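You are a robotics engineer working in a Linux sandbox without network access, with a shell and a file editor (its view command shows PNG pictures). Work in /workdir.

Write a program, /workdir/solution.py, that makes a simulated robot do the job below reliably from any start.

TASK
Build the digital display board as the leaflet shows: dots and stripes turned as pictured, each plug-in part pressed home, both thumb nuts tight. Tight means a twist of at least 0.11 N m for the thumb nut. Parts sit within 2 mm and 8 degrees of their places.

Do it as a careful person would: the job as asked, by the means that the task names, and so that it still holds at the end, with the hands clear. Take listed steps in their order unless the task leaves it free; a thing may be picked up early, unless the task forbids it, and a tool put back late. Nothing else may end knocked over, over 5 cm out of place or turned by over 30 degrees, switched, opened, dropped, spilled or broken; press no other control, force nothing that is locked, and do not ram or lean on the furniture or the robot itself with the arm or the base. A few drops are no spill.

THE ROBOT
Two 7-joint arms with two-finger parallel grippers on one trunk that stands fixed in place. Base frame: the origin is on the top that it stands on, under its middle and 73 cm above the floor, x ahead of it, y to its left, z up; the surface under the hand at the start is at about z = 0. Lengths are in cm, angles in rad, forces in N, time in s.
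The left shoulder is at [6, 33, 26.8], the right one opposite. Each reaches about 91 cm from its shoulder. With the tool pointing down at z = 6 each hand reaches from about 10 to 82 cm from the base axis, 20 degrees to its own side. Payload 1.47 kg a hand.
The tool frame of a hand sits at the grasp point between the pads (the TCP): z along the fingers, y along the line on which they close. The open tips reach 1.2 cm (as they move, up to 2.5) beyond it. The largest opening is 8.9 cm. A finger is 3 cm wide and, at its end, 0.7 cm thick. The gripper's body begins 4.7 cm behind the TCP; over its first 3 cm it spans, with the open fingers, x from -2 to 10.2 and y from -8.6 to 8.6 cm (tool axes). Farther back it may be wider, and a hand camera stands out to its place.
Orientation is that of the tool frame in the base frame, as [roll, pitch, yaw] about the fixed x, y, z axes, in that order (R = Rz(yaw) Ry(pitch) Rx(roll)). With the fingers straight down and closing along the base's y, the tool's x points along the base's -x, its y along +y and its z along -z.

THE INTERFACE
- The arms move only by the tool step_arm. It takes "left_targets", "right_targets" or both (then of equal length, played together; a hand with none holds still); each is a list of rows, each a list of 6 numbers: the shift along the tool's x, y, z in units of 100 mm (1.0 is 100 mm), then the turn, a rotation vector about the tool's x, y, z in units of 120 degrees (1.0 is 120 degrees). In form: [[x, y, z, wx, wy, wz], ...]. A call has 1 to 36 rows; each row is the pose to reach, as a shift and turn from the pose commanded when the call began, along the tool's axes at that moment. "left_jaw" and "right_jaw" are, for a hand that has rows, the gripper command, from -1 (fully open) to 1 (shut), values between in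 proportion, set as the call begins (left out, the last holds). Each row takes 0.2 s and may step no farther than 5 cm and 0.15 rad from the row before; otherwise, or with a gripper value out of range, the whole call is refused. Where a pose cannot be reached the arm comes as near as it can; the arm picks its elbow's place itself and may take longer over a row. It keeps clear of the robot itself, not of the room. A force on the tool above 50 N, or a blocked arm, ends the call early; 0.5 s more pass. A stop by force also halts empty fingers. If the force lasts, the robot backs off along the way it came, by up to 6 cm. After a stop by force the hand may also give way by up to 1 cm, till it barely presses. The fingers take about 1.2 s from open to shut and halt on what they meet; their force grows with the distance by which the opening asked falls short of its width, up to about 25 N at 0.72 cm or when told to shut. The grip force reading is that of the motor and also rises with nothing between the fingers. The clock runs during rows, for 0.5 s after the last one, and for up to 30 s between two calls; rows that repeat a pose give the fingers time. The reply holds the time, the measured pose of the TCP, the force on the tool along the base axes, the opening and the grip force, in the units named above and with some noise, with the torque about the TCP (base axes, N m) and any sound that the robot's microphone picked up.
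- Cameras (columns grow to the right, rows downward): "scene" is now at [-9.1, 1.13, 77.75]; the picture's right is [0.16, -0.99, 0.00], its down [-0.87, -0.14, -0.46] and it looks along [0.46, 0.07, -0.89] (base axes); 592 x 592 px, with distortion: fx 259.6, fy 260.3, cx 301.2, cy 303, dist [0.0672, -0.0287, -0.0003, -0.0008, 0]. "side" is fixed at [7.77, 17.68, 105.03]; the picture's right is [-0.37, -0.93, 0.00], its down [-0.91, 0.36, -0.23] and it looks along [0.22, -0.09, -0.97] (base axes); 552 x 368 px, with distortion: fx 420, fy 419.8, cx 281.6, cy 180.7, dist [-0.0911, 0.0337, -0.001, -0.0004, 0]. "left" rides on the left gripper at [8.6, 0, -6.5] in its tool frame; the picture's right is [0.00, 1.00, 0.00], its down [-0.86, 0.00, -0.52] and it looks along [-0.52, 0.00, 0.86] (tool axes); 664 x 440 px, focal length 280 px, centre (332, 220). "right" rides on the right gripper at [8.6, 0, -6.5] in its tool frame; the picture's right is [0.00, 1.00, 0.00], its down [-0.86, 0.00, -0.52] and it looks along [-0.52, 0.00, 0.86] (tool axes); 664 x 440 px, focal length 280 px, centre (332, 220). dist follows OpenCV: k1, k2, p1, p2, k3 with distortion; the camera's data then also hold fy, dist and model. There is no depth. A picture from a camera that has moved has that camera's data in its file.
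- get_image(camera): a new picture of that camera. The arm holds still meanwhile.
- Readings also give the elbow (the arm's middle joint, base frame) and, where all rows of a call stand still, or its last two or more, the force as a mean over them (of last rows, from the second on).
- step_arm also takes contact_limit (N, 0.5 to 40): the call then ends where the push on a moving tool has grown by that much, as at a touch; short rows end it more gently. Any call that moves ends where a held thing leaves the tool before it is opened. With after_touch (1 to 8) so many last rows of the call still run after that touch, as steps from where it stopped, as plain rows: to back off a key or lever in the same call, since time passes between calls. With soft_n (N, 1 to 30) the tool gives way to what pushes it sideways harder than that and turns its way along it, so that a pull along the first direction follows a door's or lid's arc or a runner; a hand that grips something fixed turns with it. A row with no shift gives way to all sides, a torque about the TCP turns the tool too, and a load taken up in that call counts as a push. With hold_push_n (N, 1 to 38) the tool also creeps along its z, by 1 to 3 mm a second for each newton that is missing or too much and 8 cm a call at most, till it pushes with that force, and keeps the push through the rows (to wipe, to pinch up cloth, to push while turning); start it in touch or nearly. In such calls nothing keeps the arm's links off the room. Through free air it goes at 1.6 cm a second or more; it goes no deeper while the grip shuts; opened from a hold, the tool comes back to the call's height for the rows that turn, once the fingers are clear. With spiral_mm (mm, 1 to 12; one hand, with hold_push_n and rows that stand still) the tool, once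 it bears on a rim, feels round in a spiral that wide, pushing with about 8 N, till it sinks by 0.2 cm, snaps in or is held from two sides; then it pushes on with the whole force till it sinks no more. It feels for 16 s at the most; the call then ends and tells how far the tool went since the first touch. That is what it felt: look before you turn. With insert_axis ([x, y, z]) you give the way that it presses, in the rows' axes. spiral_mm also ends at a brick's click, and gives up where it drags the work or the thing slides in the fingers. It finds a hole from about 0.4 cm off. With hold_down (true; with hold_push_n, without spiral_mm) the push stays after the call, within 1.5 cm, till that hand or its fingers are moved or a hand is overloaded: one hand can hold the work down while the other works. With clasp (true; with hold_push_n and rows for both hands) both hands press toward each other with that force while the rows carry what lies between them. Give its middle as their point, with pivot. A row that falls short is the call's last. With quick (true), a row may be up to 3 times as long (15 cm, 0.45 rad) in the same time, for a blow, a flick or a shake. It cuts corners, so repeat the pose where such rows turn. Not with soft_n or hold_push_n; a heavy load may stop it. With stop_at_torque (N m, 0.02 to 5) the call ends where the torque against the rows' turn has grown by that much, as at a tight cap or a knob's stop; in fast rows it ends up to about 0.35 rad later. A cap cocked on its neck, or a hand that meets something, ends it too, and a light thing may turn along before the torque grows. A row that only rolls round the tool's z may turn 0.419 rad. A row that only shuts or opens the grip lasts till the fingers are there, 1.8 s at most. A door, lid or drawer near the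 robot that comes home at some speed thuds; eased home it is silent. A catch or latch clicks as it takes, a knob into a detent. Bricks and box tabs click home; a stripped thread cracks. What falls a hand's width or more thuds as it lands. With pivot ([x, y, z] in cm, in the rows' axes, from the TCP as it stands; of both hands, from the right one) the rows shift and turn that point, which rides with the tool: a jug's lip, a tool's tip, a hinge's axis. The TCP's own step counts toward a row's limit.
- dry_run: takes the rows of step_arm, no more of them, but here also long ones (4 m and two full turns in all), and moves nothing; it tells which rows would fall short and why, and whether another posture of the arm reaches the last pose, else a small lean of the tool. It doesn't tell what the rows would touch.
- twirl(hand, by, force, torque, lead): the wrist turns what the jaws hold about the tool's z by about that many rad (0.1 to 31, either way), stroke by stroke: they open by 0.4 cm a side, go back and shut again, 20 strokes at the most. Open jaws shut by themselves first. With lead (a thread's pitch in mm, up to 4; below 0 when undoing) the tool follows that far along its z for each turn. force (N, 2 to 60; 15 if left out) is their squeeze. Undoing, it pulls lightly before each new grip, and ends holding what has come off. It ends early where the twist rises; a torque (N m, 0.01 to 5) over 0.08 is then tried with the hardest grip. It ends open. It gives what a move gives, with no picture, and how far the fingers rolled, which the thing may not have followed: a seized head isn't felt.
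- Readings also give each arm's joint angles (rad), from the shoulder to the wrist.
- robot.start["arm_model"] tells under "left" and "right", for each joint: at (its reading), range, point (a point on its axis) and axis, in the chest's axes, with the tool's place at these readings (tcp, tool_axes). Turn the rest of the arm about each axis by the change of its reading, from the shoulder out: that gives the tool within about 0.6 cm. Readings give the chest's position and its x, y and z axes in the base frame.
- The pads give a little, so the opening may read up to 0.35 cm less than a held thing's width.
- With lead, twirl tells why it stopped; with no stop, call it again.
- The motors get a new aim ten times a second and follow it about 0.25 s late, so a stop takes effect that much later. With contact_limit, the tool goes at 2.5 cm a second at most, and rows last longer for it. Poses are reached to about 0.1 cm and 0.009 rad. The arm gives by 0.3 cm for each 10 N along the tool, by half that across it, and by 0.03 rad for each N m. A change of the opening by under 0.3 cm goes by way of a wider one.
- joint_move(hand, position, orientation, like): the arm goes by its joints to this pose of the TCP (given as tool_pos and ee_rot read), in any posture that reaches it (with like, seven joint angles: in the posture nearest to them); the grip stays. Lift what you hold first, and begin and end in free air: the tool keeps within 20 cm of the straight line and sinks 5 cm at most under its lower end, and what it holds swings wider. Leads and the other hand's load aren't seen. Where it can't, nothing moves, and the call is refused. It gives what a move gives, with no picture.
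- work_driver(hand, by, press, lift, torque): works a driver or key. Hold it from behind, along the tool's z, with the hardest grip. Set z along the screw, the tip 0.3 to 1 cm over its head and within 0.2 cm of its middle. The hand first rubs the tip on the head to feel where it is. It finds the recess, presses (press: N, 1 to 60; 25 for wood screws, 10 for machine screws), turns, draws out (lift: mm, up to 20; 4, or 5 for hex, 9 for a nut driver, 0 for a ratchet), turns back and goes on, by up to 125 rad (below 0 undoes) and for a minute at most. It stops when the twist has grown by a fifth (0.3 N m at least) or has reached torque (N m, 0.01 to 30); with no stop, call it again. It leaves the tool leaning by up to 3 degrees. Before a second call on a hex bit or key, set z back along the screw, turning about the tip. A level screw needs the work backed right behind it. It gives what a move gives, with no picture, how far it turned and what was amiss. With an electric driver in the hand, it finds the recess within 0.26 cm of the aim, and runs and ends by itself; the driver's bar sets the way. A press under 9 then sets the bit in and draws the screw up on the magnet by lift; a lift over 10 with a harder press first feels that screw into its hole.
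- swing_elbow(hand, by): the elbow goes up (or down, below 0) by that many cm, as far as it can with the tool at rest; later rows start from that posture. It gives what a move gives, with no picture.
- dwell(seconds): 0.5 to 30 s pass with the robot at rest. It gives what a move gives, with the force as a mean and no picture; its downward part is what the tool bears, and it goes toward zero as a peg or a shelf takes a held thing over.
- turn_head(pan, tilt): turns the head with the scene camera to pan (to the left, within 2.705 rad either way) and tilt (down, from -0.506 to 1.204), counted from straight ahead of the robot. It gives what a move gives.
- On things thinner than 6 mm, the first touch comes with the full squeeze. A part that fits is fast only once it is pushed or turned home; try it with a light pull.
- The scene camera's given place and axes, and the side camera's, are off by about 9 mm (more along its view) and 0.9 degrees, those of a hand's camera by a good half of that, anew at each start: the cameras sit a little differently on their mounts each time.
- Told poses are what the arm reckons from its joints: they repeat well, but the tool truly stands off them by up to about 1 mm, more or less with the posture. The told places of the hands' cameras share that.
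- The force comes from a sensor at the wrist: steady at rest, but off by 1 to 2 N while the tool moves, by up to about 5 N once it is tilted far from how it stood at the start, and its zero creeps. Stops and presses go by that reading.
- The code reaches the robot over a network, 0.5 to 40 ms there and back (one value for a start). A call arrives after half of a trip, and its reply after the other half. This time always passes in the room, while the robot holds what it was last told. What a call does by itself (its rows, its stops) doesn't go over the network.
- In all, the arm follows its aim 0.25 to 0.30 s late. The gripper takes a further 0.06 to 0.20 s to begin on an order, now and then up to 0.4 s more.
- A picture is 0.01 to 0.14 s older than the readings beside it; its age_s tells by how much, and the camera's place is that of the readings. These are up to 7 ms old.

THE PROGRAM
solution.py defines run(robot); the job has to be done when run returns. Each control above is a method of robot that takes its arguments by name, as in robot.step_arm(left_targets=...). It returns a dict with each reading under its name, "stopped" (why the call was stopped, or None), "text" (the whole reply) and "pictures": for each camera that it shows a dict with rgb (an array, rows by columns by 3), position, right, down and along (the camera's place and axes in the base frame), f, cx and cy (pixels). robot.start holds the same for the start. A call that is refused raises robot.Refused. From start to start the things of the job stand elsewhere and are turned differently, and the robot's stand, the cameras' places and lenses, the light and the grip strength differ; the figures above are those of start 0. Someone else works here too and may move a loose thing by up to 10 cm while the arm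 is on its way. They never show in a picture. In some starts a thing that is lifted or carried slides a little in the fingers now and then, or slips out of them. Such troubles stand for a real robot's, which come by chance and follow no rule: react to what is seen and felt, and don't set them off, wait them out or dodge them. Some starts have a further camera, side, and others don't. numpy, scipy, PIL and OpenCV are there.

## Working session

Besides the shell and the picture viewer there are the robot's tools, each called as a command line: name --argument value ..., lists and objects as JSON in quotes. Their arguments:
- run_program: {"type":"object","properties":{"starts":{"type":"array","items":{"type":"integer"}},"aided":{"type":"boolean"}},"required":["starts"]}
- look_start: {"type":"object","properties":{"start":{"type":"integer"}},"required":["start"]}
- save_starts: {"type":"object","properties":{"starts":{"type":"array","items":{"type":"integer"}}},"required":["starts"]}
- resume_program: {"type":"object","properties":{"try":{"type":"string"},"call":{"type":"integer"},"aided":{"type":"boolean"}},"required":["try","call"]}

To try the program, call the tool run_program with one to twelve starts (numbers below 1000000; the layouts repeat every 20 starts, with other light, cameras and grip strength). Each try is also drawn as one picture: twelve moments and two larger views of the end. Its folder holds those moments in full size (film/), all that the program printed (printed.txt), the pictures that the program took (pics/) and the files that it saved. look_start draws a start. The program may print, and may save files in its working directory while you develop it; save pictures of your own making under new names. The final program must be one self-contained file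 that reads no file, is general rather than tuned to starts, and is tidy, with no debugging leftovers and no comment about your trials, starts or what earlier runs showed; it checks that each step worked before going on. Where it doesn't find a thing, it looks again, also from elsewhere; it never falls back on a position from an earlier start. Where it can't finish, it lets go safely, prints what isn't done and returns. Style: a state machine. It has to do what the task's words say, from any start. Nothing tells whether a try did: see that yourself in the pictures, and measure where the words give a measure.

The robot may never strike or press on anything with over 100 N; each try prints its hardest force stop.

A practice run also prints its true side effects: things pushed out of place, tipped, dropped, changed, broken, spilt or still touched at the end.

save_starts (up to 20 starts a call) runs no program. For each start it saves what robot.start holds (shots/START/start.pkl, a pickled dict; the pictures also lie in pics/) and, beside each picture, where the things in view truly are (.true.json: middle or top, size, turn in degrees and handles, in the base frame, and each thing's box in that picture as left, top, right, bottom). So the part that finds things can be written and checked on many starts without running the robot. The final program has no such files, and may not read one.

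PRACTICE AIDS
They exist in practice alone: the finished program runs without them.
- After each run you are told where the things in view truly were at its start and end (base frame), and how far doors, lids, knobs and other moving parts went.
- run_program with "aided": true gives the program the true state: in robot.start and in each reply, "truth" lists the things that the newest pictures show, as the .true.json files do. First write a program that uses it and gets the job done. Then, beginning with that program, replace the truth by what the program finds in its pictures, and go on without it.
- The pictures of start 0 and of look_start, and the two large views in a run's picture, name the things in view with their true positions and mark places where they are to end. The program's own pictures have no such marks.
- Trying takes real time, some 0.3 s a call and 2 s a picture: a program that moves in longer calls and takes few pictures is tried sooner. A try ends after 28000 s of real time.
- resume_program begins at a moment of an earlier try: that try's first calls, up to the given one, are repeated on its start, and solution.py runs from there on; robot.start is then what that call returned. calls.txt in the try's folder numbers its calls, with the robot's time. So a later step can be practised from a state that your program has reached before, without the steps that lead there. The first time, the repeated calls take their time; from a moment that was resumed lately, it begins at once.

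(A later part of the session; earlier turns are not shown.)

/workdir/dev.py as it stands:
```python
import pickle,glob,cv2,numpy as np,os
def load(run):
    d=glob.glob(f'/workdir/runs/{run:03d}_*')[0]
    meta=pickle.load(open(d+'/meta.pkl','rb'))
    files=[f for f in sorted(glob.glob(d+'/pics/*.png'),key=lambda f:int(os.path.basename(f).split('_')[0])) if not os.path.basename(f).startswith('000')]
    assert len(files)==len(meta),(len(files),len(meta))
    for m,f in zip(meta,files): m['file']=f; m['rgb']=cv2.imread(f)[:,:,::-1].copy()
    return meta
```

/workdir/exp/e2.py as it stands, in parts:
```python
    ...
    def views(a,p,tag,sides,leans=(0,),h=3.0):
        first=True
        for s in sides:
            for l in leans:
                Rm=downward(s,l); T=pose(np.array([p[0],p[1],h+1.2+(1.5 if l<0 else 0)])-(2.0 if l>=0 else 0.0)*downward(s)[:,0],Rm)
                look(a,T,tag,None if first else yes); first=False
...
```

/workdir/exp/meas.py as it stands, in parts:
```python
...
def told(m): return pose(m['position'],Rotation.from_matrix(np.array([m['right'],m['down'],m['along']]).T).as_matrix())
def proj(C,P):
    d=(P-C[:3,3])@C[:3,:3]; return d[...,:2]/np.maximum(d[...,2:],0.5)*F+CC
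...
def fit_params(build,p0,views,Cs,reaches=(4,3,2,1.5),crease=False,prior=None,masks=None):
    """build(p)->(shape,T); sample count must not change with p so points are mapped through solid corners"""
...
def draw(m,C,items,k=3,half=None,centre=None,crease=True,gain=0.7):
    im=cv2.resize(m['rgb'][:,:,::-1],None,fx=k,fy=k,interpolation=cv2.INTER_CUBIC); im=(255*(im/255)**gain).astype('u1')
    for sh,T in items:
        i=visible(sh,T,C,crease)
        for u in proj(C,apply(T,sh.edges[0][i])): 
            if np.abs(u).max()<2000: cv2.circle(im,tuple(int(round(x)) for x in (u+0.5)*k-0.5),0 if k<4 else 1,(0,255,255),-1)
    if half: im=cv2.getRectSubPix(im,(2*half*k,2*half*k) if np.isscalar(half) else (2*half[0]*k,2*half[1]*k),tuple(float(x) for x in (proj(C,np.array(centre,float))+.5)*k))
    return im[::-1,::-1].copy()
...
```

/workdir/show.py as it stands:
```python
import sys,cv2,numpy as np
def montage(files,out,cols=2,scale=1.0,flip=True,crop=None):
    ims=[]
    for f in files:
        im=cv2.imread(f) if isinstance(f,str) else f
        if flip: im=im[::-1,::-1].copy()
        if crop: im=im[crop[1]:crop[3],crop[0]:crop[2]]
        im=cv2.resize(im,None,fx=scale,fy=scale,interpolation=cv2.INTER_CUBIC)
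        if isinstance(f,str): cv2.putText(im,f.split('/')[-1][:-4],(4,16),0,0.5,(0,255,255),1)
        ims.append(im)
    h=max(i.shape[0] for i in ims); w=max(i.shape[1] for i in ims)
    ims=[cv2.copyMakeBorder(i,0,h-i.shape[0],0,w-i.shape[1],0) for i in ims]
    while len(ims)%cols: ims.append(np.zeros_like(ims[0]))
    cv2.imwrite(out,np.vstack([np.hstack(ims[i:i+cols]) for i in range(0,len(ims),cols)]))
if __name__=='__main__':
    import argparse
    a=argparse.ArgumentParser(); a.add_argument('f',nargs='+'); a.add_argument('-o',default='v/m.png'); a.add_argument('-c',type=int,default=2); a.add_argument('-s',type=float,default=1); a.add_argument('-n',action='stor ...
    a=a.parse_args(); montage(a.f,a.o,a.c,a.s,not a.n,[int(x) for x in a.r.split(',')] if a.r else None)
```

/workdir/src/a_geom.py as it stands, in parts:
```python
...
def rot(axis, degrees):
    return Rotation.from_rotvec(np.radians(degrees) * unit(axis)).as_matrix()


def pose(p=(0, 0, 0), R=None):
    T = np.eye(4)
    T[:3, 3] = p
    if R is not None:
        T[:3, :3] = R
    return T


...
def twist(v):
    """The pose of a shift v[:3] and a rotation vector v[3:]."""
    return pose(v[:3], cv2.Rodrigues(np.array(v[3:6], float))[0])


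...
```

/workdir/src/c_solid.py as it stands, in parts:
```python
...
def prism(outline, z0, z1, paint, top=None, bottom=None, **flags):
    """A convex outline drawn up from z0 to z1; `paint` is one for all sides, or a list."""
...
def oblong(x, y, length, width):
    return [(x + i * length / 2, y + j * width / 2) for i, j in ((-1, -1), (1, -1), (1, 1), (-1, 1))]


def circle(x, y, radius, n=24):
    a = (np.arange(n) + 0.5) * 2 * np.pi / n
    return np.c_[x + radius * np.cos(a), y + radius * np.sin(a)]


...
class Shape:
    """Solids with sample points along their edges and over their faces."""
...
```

View /workdir/v/m.png

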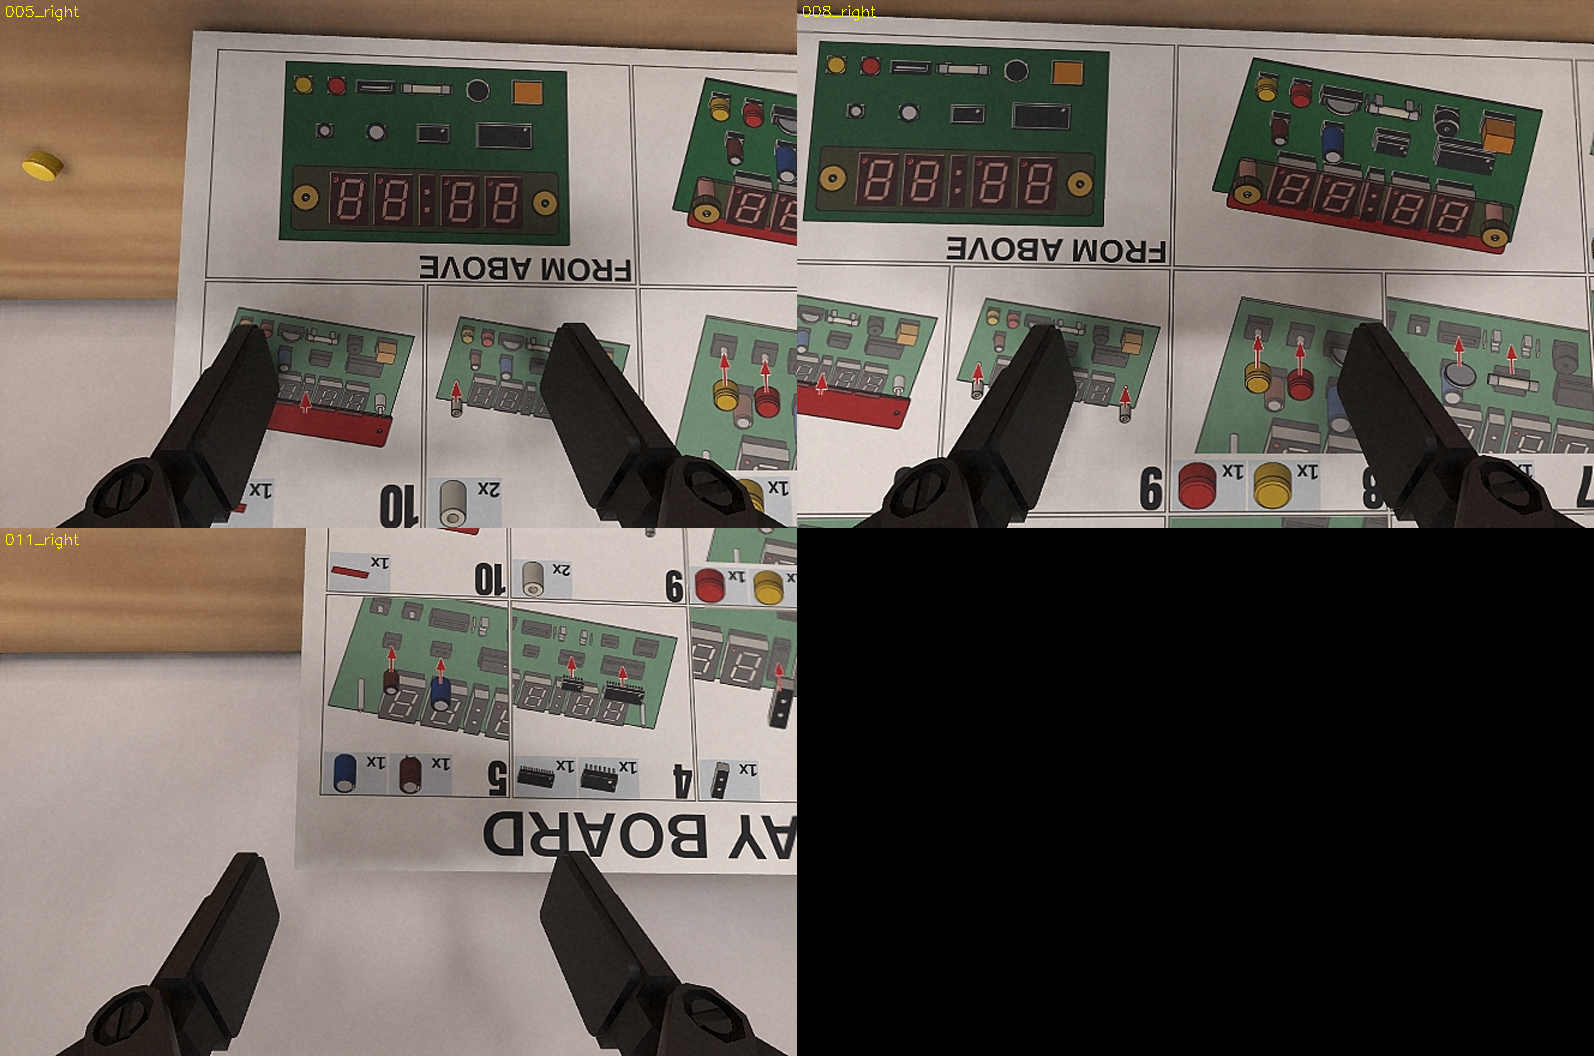

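```bash
cd /workdir && python3 - <<'E'
import sys; sys.path.insert(0,'/workdir')
from dev import *; from show import montage
m=load(4)
def crop(i,x0,y0,x1,y1,k):
    im=m[i]['rgb'][y0:y1,x0:x1,::-1][::-1,::-1]
    im=cv2.resize(im,None,fx=k,fy=k,interpolation=cv2.INTER_CUBIC); return (255*(im/255)**0.7).astype('u1')
montage([crop(0,245,55,405,135,5),crop(1,375,55,535,145,5),crop(2,275,95,395,225,4),crop(1,380,255,500,375,4)],'v/m.png',2,1,flip=False)
E
```

```text
(no output)
```

View /workdir/v/m.png

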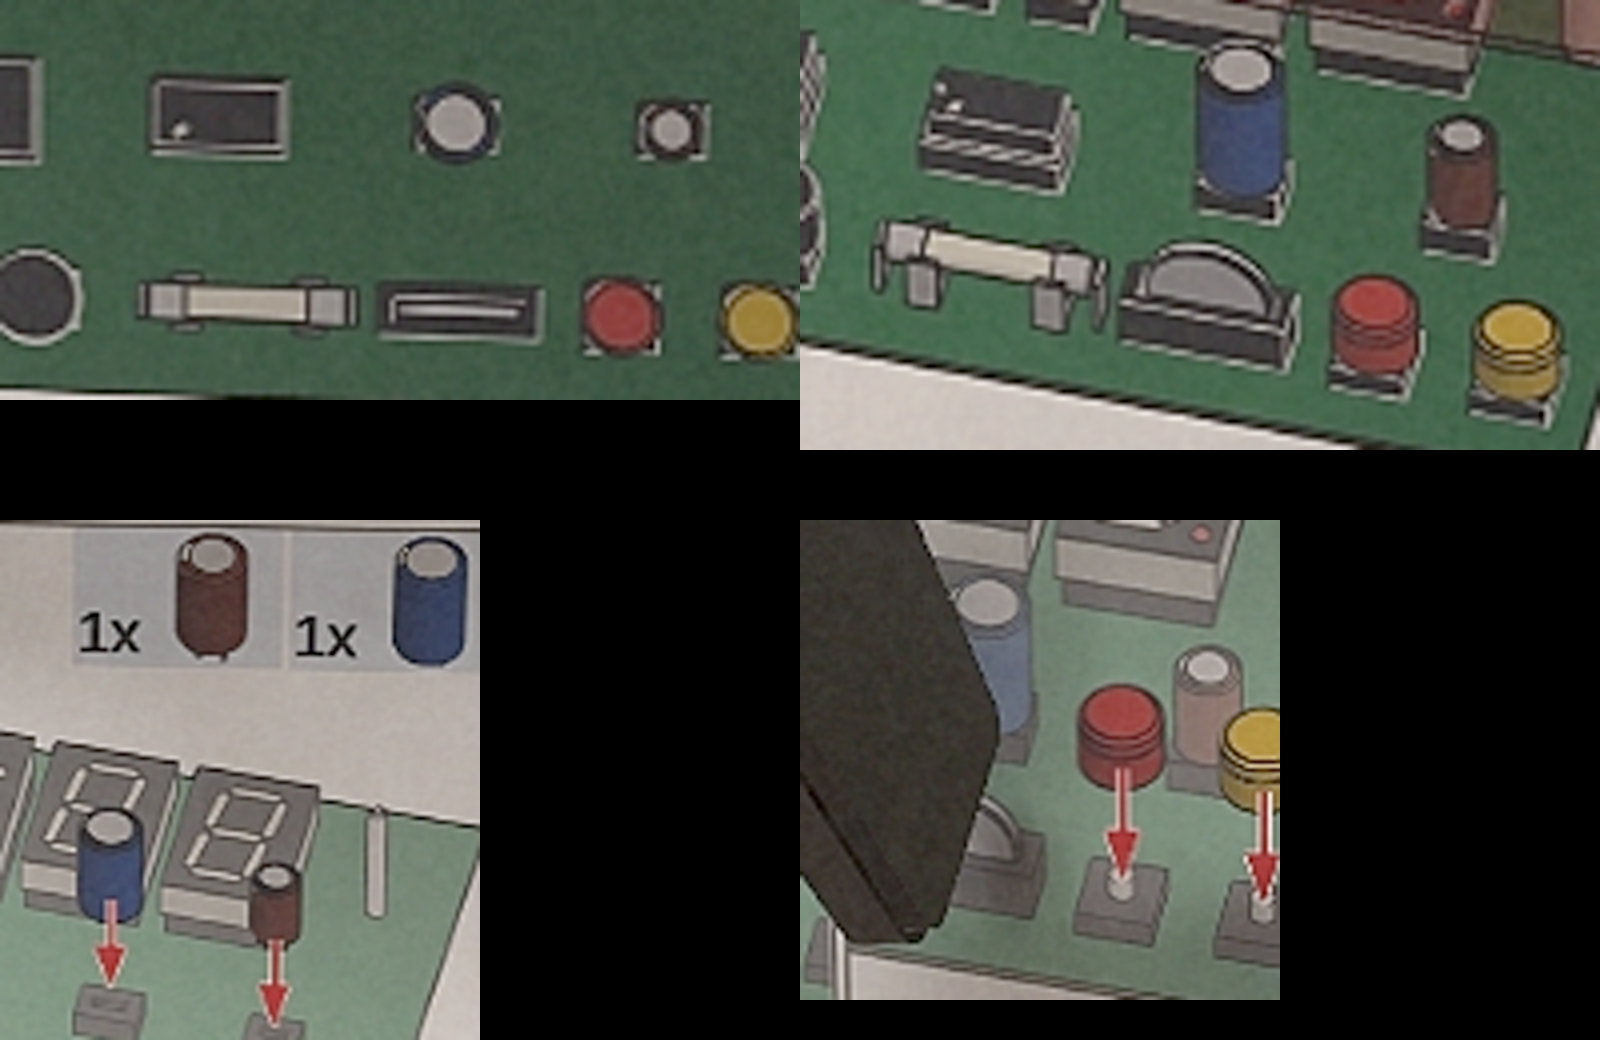

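```bash
cd /workdir && cat > exp/cr.py <<'E'
import sys; sys.path.insert(0,'/workdir'); sys.path.insert(0,'/workdir/exp')
from meas import *
ERR=twist([-0.306,0.381,0.145,-0.0007,-0.0037,0.0084])
def crop(m,p,half=(40,40),k=4,err=None,gain=0.7):
    C=told(m)@(ERR if m['cam']=='right' and err is None else err if err is not None else np.eye(4))
    u=proj(C,np.array(p,float)); im=cv2.getRectSubPix(m['rgb'][:,:,::-1].copy(),(2*half[0],2*half[1]),(float(u[0]),float(u[1])))
    im=cv2.resize(im,None,fx=k,fy=k,interpolation=cv2.INTER_CUBIC)[::-1,::-1]; return (255*(im/255)**gain).astype('u1')
E
python3 - <<'E'
import sys; sys.path.insert(0,'/workdir/exp')
from cr import *
m=load(4)
L=[crop(m[i],[45.2,5.3,0.7],(40,40),4) for i in (3,4)]+[crop(m[i],[45.7,-14.6,0.5],(40,40),4) for i in (5,6,7,8)]+[crop(m[i],[19.5,-11,0.5],(40,40),4) for i in (9,10,11,12)]
montage(L,'v/m.png',5,1,flip=False)
E
```

```text
(no output)
```

View /workdir/v/m.png

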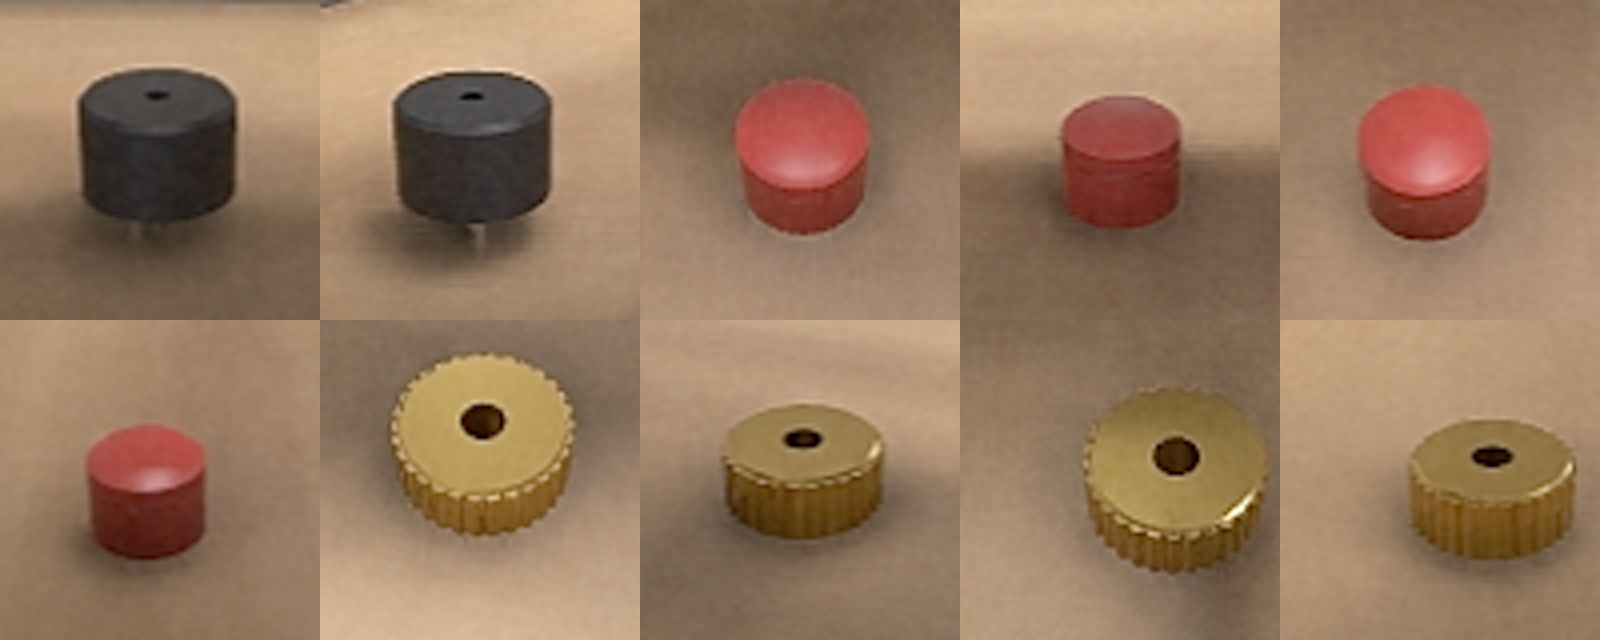

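```bash
cd /workdir && python3 - <<'E'
import sys; sys.path.insert(0,'/workdir/exp')
from cr import *
m=load(4)
L=[crop(m[i],[28.8,1.1,2],(88,55),3) for i in (13,14,15)]+[crop(m[i],[36.4,-5.7,3],(88,55),3) for i in (16,17,19)]
montage(L,'v/m.png',3,1,flip=False)
montage([m[i]['file'] for i in (20,21,22,23,24)],'v/m2.png',3,0.8)
for i in range(19,26): print(i,[(t['name'],t['centre'],t['yaw']) for t in m[i]['truth'] or [] if 'pane' in t['name']] if isinstance(m[i]['truth'],list) else m[i]['truth'])
E
```

```text
19 [('red window pane', [37.3, -21.0, 2.1], -104.0)]
20 [('red window pane', [37.3, -21.0, 2.1], -104.0)]
21 [('red window pane', [37.3, -21.0, 2.1], -104.0)]
22 [('red window pane', [37.3, -21.0, 2.1], -104.0)]
23 [('red window pane', [37.3, -21.0, 2.1], -104.0)]
24 [('red window pane', [37.3, -21.0, 2.1], -104.0)]
25 [('red window pane', [37.3, -21.0, 2.1], -104.0)]
```

View /workdir/v/m.png

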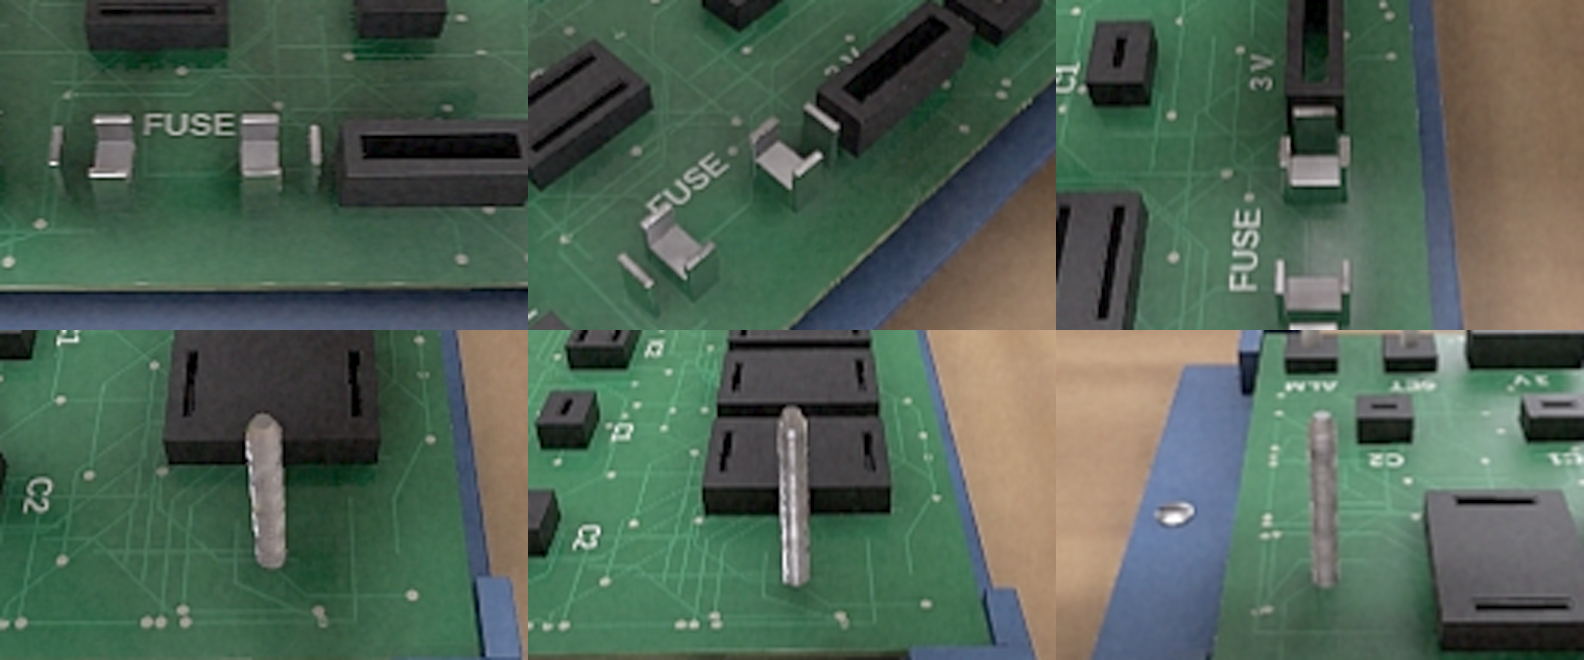

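View /workdir/v/m2.png

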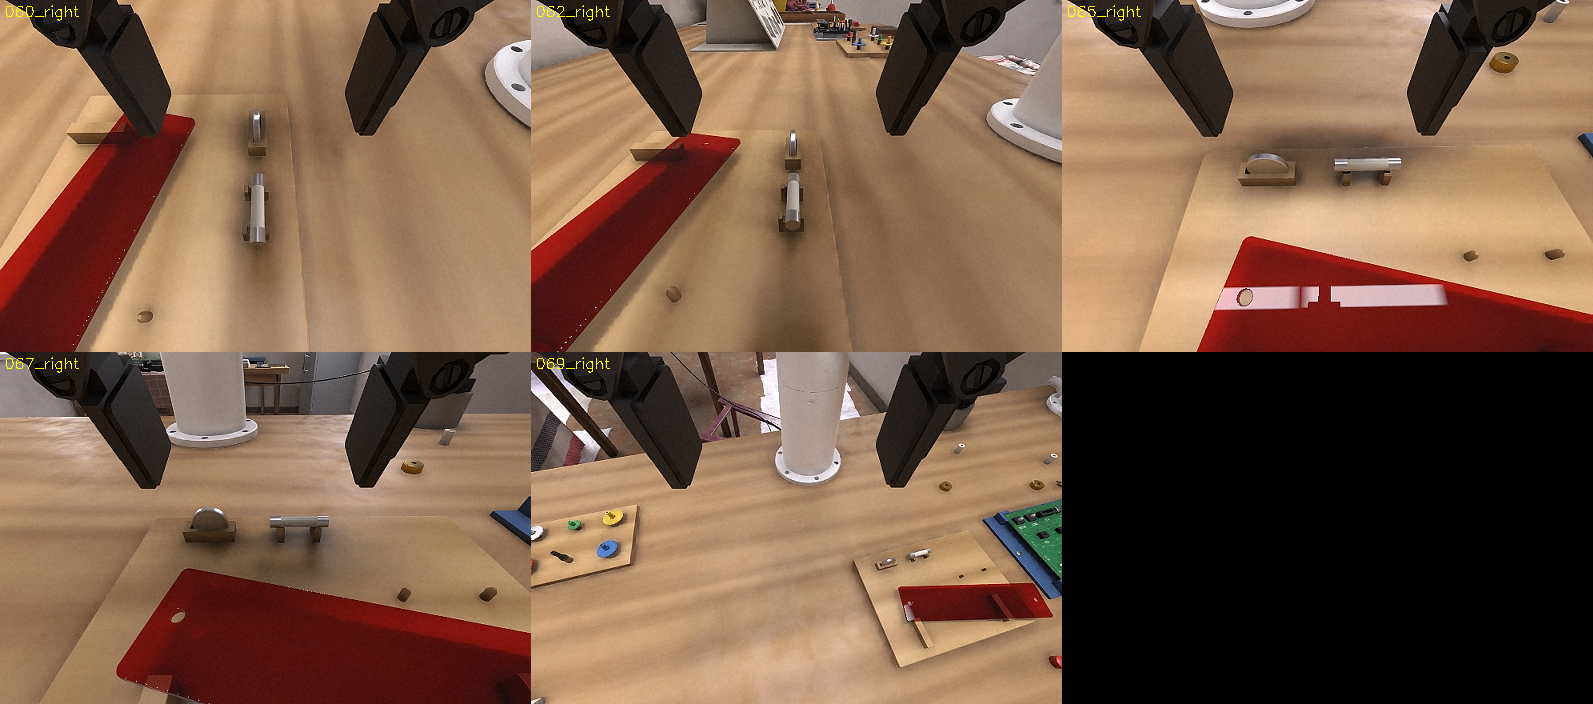

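```bash
cd /workdir && python3 - <<'E'
import sys; sys.path.insert(0,'/workdir/exp')
from cr import *
m=load(4)
for i in range(0,20): print(i,m[i]['tag'],m[i]['T']['right'][:3,3].round(1),[(t['centre'],t['yaw']) for t in m[i]['truth'] or [] if 'pane' in t['name']])
for t in m[30]['truth']: print(t)
P={25:[46.2,40.4,.7],26:[46.2,40.4,.7],27:[46.2,40.4,.7],28:[31.7,37.8,1],29:[31.7,37.8,1],30:[31.7,37.8,1],31:[25.1,36.6,.7],32:[25.1,36.6,.7],33:[25.1,36.6,.7],37:[22.3,16.5,.7],38:[22.3,16.5,.7],39:[19.3,21.4,.5],40:[19.3,21.4,.5]}
montage([crop(m[i],p,(66,55),3) for i,p in P.items()],'v/m.png',4,1,flip=False)
E
```

```text
0 leaflet [56.5 -1.9 12.5] [([38.8, -23.3, 2.1], -90.0)]
1 leaflet [57.  8. 13.] [([38.8, -23.3, 2.1], -90.0)]
2 leaflet [64.1 -6.  29. ] [([38.8, -23.3, 2.1], -90.0)]
3 buzzer [45.2  5.4  3.8] [([38.8, -23.3, 2.1], -90.0)]
4 buzzer [45.1  5.3  3.7] [([38.8, -23.3, 2.1], -90.0)]
5 red [ 47.8 -14.6   3.2] [([38.8, -23.3, 2.1], -90.0)]
6 red [ 45.6 -14.6   4.8] [([38.8, -23.3, 2.1], -90.0)]
7 red [ 45.7 -16.6   3.2] [([37.2, -21.1, 2.6], -105.0)]
8 red [ 45.7 -14.6   4.8] [([37.3, -21.0, 2.1], -104.0)]
9 nut [ 17.6 -11.8   3.2] [([37.3, -21.0, 2.1], -104.0)]
10 nut [ 19.5 -10.9   4.7] [([37.3, -21.0, 2.1], -104.0)]
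11 nut [ 19.5 -13.    3.2] [([37.3, -21.0, 2.1], -104.0)]
12 nut [ 19.5 -10.9   4.6] [([37.3, -21.0, 2.1], -104.0)]
13 clips [30.8  2.   5.2] [([37.3, -21.0, 2.1], -104.0)]
14 clips [30.2  0.7  5.2] [([37.3, -21.0, 2.1], -104.0)]
15 clips [28.8  0.1  5.3] [([37.3, -21.0, 2.1], -104.0)]
16 stud [36.4 -3.7  5.2] [([37.3, -21.0, 2.1], -104.0)]
17 stud [36.3 -5.7  6.7] [([37.3, -21.0, 2.1], -104.0)]
18 stud [34.5 -5.6  5.2] [([37.3, -21.0, 2.1], -104.0)]
19 stud [36.4 -5.7  6.7] [([37.3, -21.0, 2.1], -104.0)]
{'name': 'coin cell', 'centre': [29.8, -28.6, 2.0], 'size': [2.0, 0.3, 2.0], 'yaw': -90.0, 'tilt': 6, 'foot_top_z': [0.9, 3.1]}
{'name': 'white spacer', 'centre': [18.3, 11.7, 0.9], 'size': [1.1, 1.1, 1.7], 'yaw': -7.0, 'tilt': 0, 'foot_top_z': [0.0, 1.7]}
{'name': 'white spacer', 'centre': [11.2, -3.2, 0.9], 'size': [1.1, 1.1, 1.7], 'yaw': -91.0, 'tilt': 0, 'foot_top_z': [0.0, 1.7]}
{'name': 'red window pane', 'centre': [37.3, -21.0, 2.1], 'size': [17.6, 4.2, 0.2], 'yaw': -104.0, 'tilt': 0, 'foot_top_z': [2.0, 2.3]}
{'name': 'digit module', 'centre': [40.1, 38.7, 0.7], 'size': [2.5, 3.4, 1.4], 'yaw': 132.0, 'tilt': 0, 'foot_top_z': [0.0, 1.4]}
{'name': 'digit module', 'centre': [30.6, 32.3, 1.8], 'size': [2.5, 3.4, 1.4], 'yaw': 131.0, 'tilt': 0, 'foot_top_z': [1.1, 2.5]}
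{'name': 'digit module', 'centre': [31.3, 44.1, 0.7], 'size': [2.5, 3.4, 1.4], 'yaw': 129.0, 'tilt': 0, 'foot_top_z': [0.0, 1.4]}
{'name': 'digit module', 'centre': [22.3, 16.5, 0.7], 'size': [2.5, 3.4, 1.4], 'yaw': 103.0, 'tilt': 0, 'foot_top_z': [0.0, 1.4]}
{'name': 'colon module', 'centre': [46.2, 40.4, 0.7], 'size': [1.0, 3.4, 1.4], 'yaw': 153.0, 'tilt': 0, 'foot_top_z': [0.0, 1.4]}
{'name': 'long chip', 'centre': [19.3, 21.4, 0.5], 'size': [3.6, 1.5, 1.0], 'yaw': -153.0, 'tilt': 0, 'foot_top_z': [0.0, 1.0]}
{'name': 'short chip', 'centre': [44.6, 12.4, 0.5], 'size': [2.0, 1.0, 1.0], 'yaw': 86.0, 'tilt': 0, 'foot_top_z': [0.0, 1.0]}
{'name': 'blue capacitor', 'centre': [25.1, 36.6, 0.7], 'size': [1.3, 1.3, 2.7], 'yaw': -178.0, 'tilt': 90, 'foot_top_z': [-0.1, 1.4]}
{'name': 'brown capacitor', 'centre': [23.9, 9.3, 0.5], 'size': [1.0, 1.0, 2.1], 'yaw': 118.0, 'tilt': 90, 'foot_top_z': [-0.1, 1.1]}
{'name': 'orange relay', 'centre': [31.7, 37.8, 1.0], 'size': [1.9, 1.5, 2.0], 'yaw': 57.0, 'tilt': 0, 'foot_top_z': [0.0, 2.0]}
{'name': 'buzzer module', 'centre': [45.2, 5.3, 0.8], 'size': [1.6, 1.6, 1.5], 'yaw': -37.0, 'tilt': 0, 'foot_top_z': [0.0, 1.5]}
{'name': 'white fuse', 'centre': [29.7, -23.7, 2.0], 'size': [3.2, 0.6, 0.6], 'yaw': -90.0, 'tilt': 14, 'foot_top_z': [1.6, 2.4]}
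```

View /workdir/v/m.png

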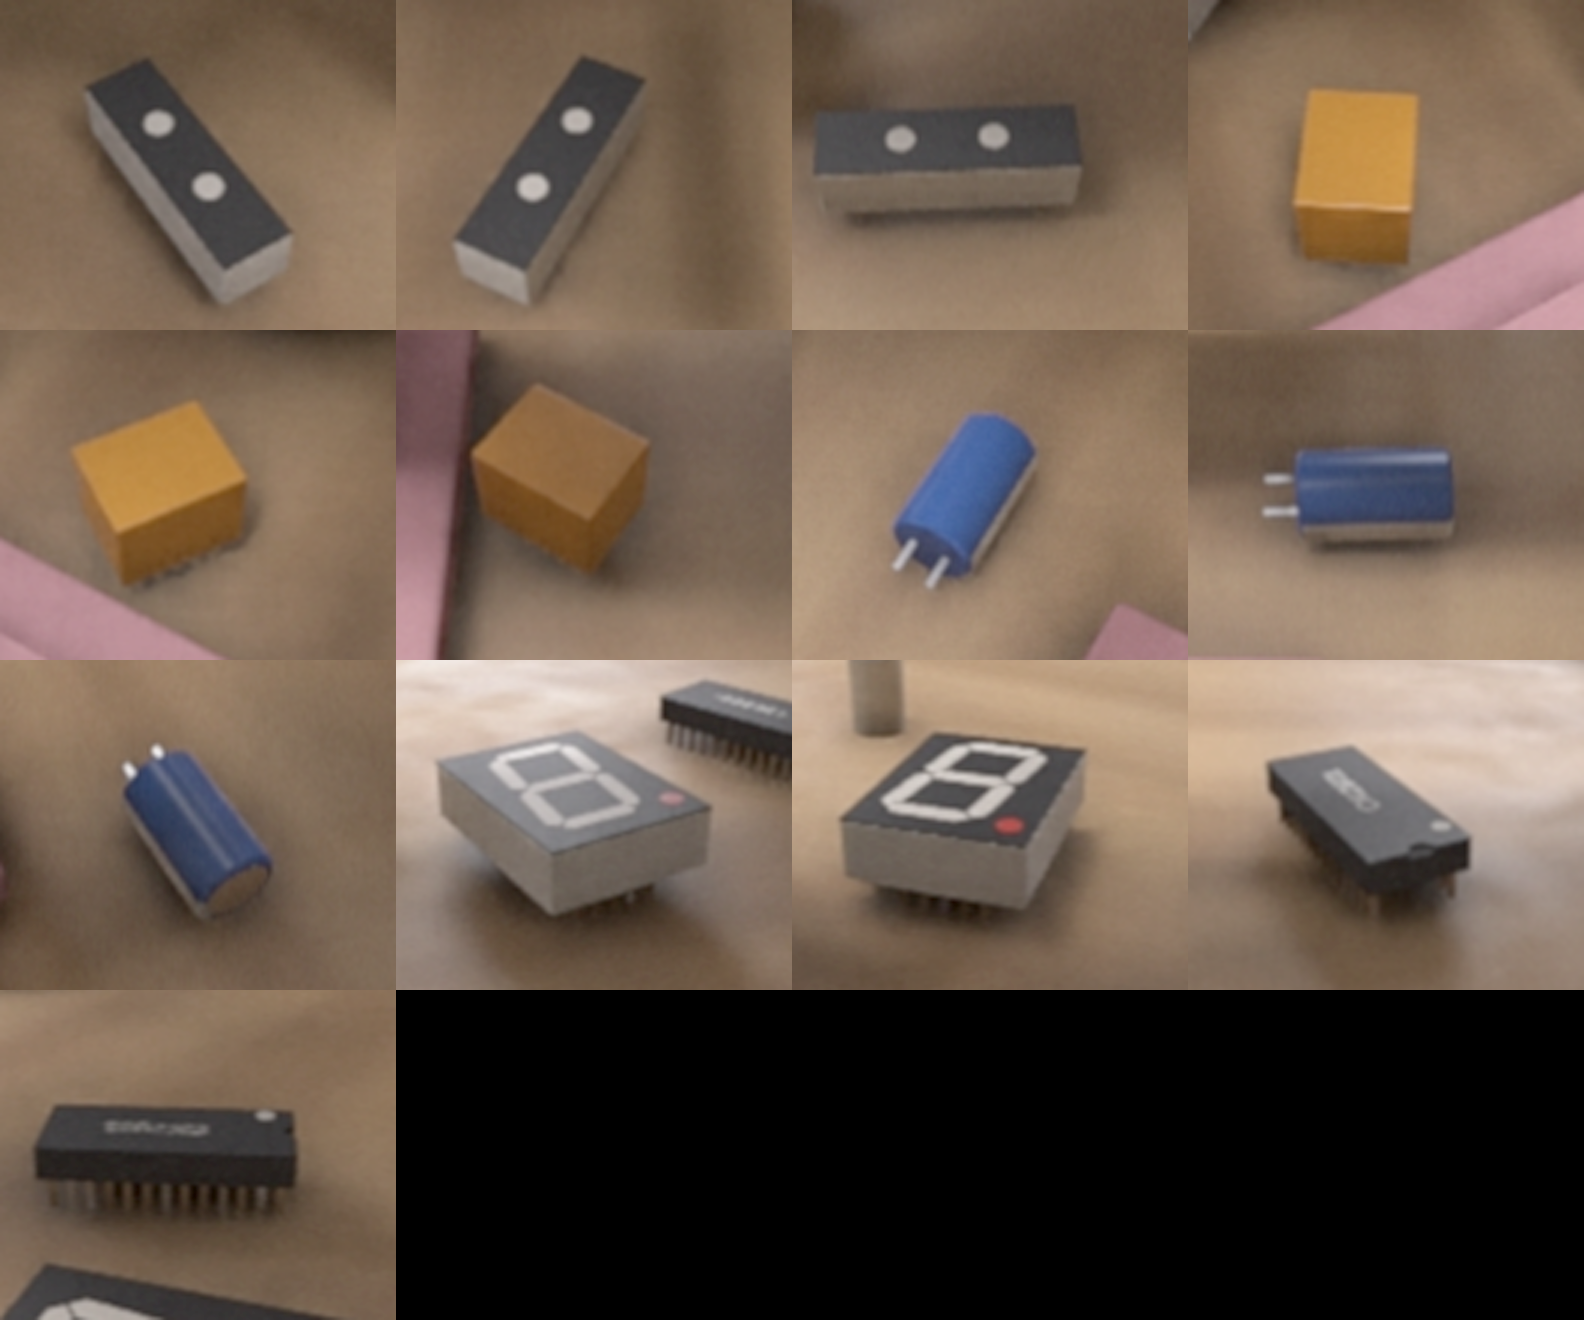

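```bash
cd /workdir && python3 - <<'E'
import sys; sys.path.insert(0,'/workdir/exp')
from cr import *
m=load(4)
montage([m[i]['file'] for i in (34,36)],'v/m.png',2,1.1)
montage([crop(m[i],[30,-6,11.5],(75,65),2.6,gain=0.5) for i in (41,42,43,44)],'v/m2.png',4,1,flip=False)
E
```

```text
(no output)
```

View /workdir/v/m.png

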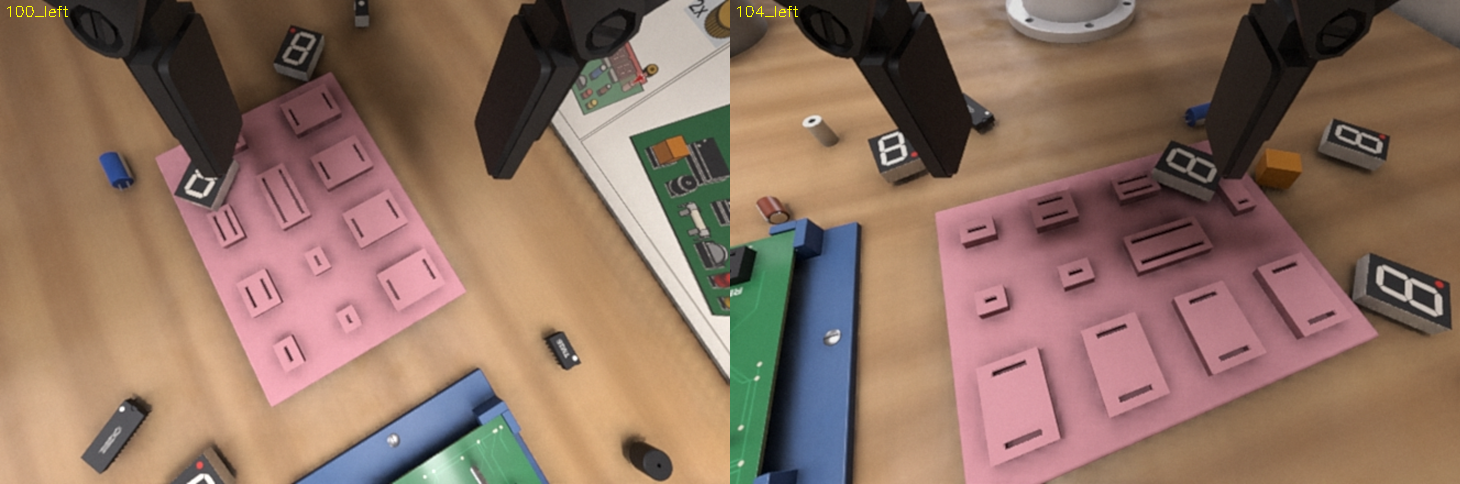

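View /workdir/v/m2.png

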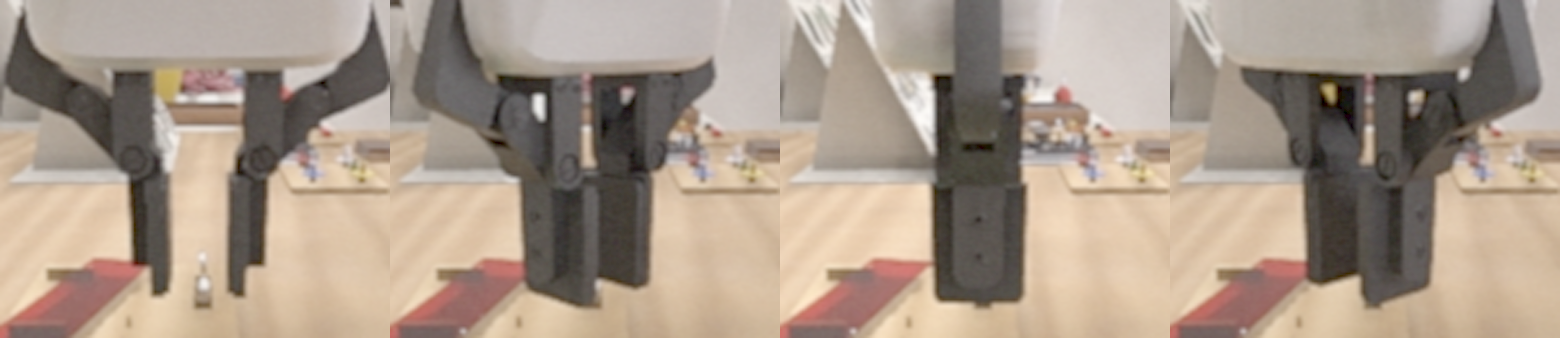

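```bash
cd /workdir
cat > exp/m3.py <<'E'
import sys; sys.path.insert(0,'/workdir/exp')
from cr import *
m3=load(3); m4=load(4)
def C(m): return told(m)@ERR
def place(p): return pose([p[0],p[1],0],rot(Z,p[2]*57.3))
out=[]
def do(name,build,p0,views,ctr,reaches=(6,4,3,2,1.5),half=45,crease=False):
    p,e=fit_params(build,p0,views,[C(m) for m in views],reaches,crease=crease)
    print(name,p,'yaw',p[2]*57.3,round(e,3))
    for m in views[:2]: out.append(draw(m,C(m),[build(p)],k=3,half=half,centre=ctr))
    return p
box=lambda p:(Shape([prism(oblong(0,0,p[3],p[4]),p[5],p[6],'grey','black')]),place(p))
boxk=lambda p:(Shape([prism(oblong(0,0,p[3],p[4]),p[5],p[6],'black')]),place(p))
cyl=lambda p:(Shape([prism(circle(0,0,p[3],36),p[4],p[5],'black')]),place([p[0],p[1],0]))
if __name__=='__main__':
    print([ (i,m['tag']) for i,m in enumerate(m3)][25:])
    do('digit',box,[22.3,16.5,103/57.3,2.5,3.4,.5,1.4],m3[41:44],[22.3,16.5,1],half=50)
    do('long',boxk,[19.3,21.4,-153/57.3,3.6,1.5,.55,1.0],m3[41:44],[19.3,21.4,1],half=50)
    do('short',boxk,[44.6,12.4,86/57.3,2,1,.55,1.0],m3[34:38],[44.6,12.4,1],half=50)
    do('buzzer',cyl,[45.2,5.3,0,.8,.5,1.5],m4[3:5]+m3[34:38],[45.2,5.3,1],half=50)
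    do('red',cyl,[45.7,-14.6,0,.63,0,.9],m4[5:9],[45.7,-14.6,.5],half=50)
    do('nut',cyl,[19.5,-11.4,0,.85,0,.7],m4[9:13],[19.5,-11.4,.5],half=50,reaches=(10,8,6,4,3,2,1.5))
    do('spacer',cyl,[18.3,11.7,0,.55,0,1.7],m3[38:44],[18.3,11.7,1],half=50)
    montage(out,'v/m.png',5,1,flip=False)
E
python3 exp/m3.py
```

```text
[(25, 'rack'), (26, 'rack'), (27, 'rack'), (28, 'rack'), (29, 'rack'), (30, 'rack'), (31, 'leaflet'), (32, 'leaflet'), (33, 'leaflet'), (34, 'part'), (35, 'part'), (36, 'part'), (37, 'part'), (38, 'part'), (39, 'part'), (40, 'part'), (41, 'part'), (42, 'part'), (43, 'part')]
digit [22.368 16.465  1.788  2.484  3.36   0.452  1.296] yaw 102.43712725999315 0.17
long [19.439 21.253 -2.678  3.55   1.477  0.937  0.943] yaw -153.4708719355882 0.142
short [44.675 12.442  1.492  1.996  1.022  0.313  0.787] yaw 85.51408581862458 0.153
buzzer [45.298  5.312 -0.     0.795  0.34   1.24 ] yaw -1.6724870091001785e-17 0.313
red [ 45.845 -14.627  -0.      0.637  -0.124   0.827] yaw -2.9156553207961537e-18 0.247
nut [ 19.4   -11.058   0.      0.698   0.089   0.645] yaw 3.6883509742757416e-18 0.301
spacer [18.397 11.739 -0.     0.548 -0.025  1.575] yaw -3.4187653370823354e-17 0.207
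```

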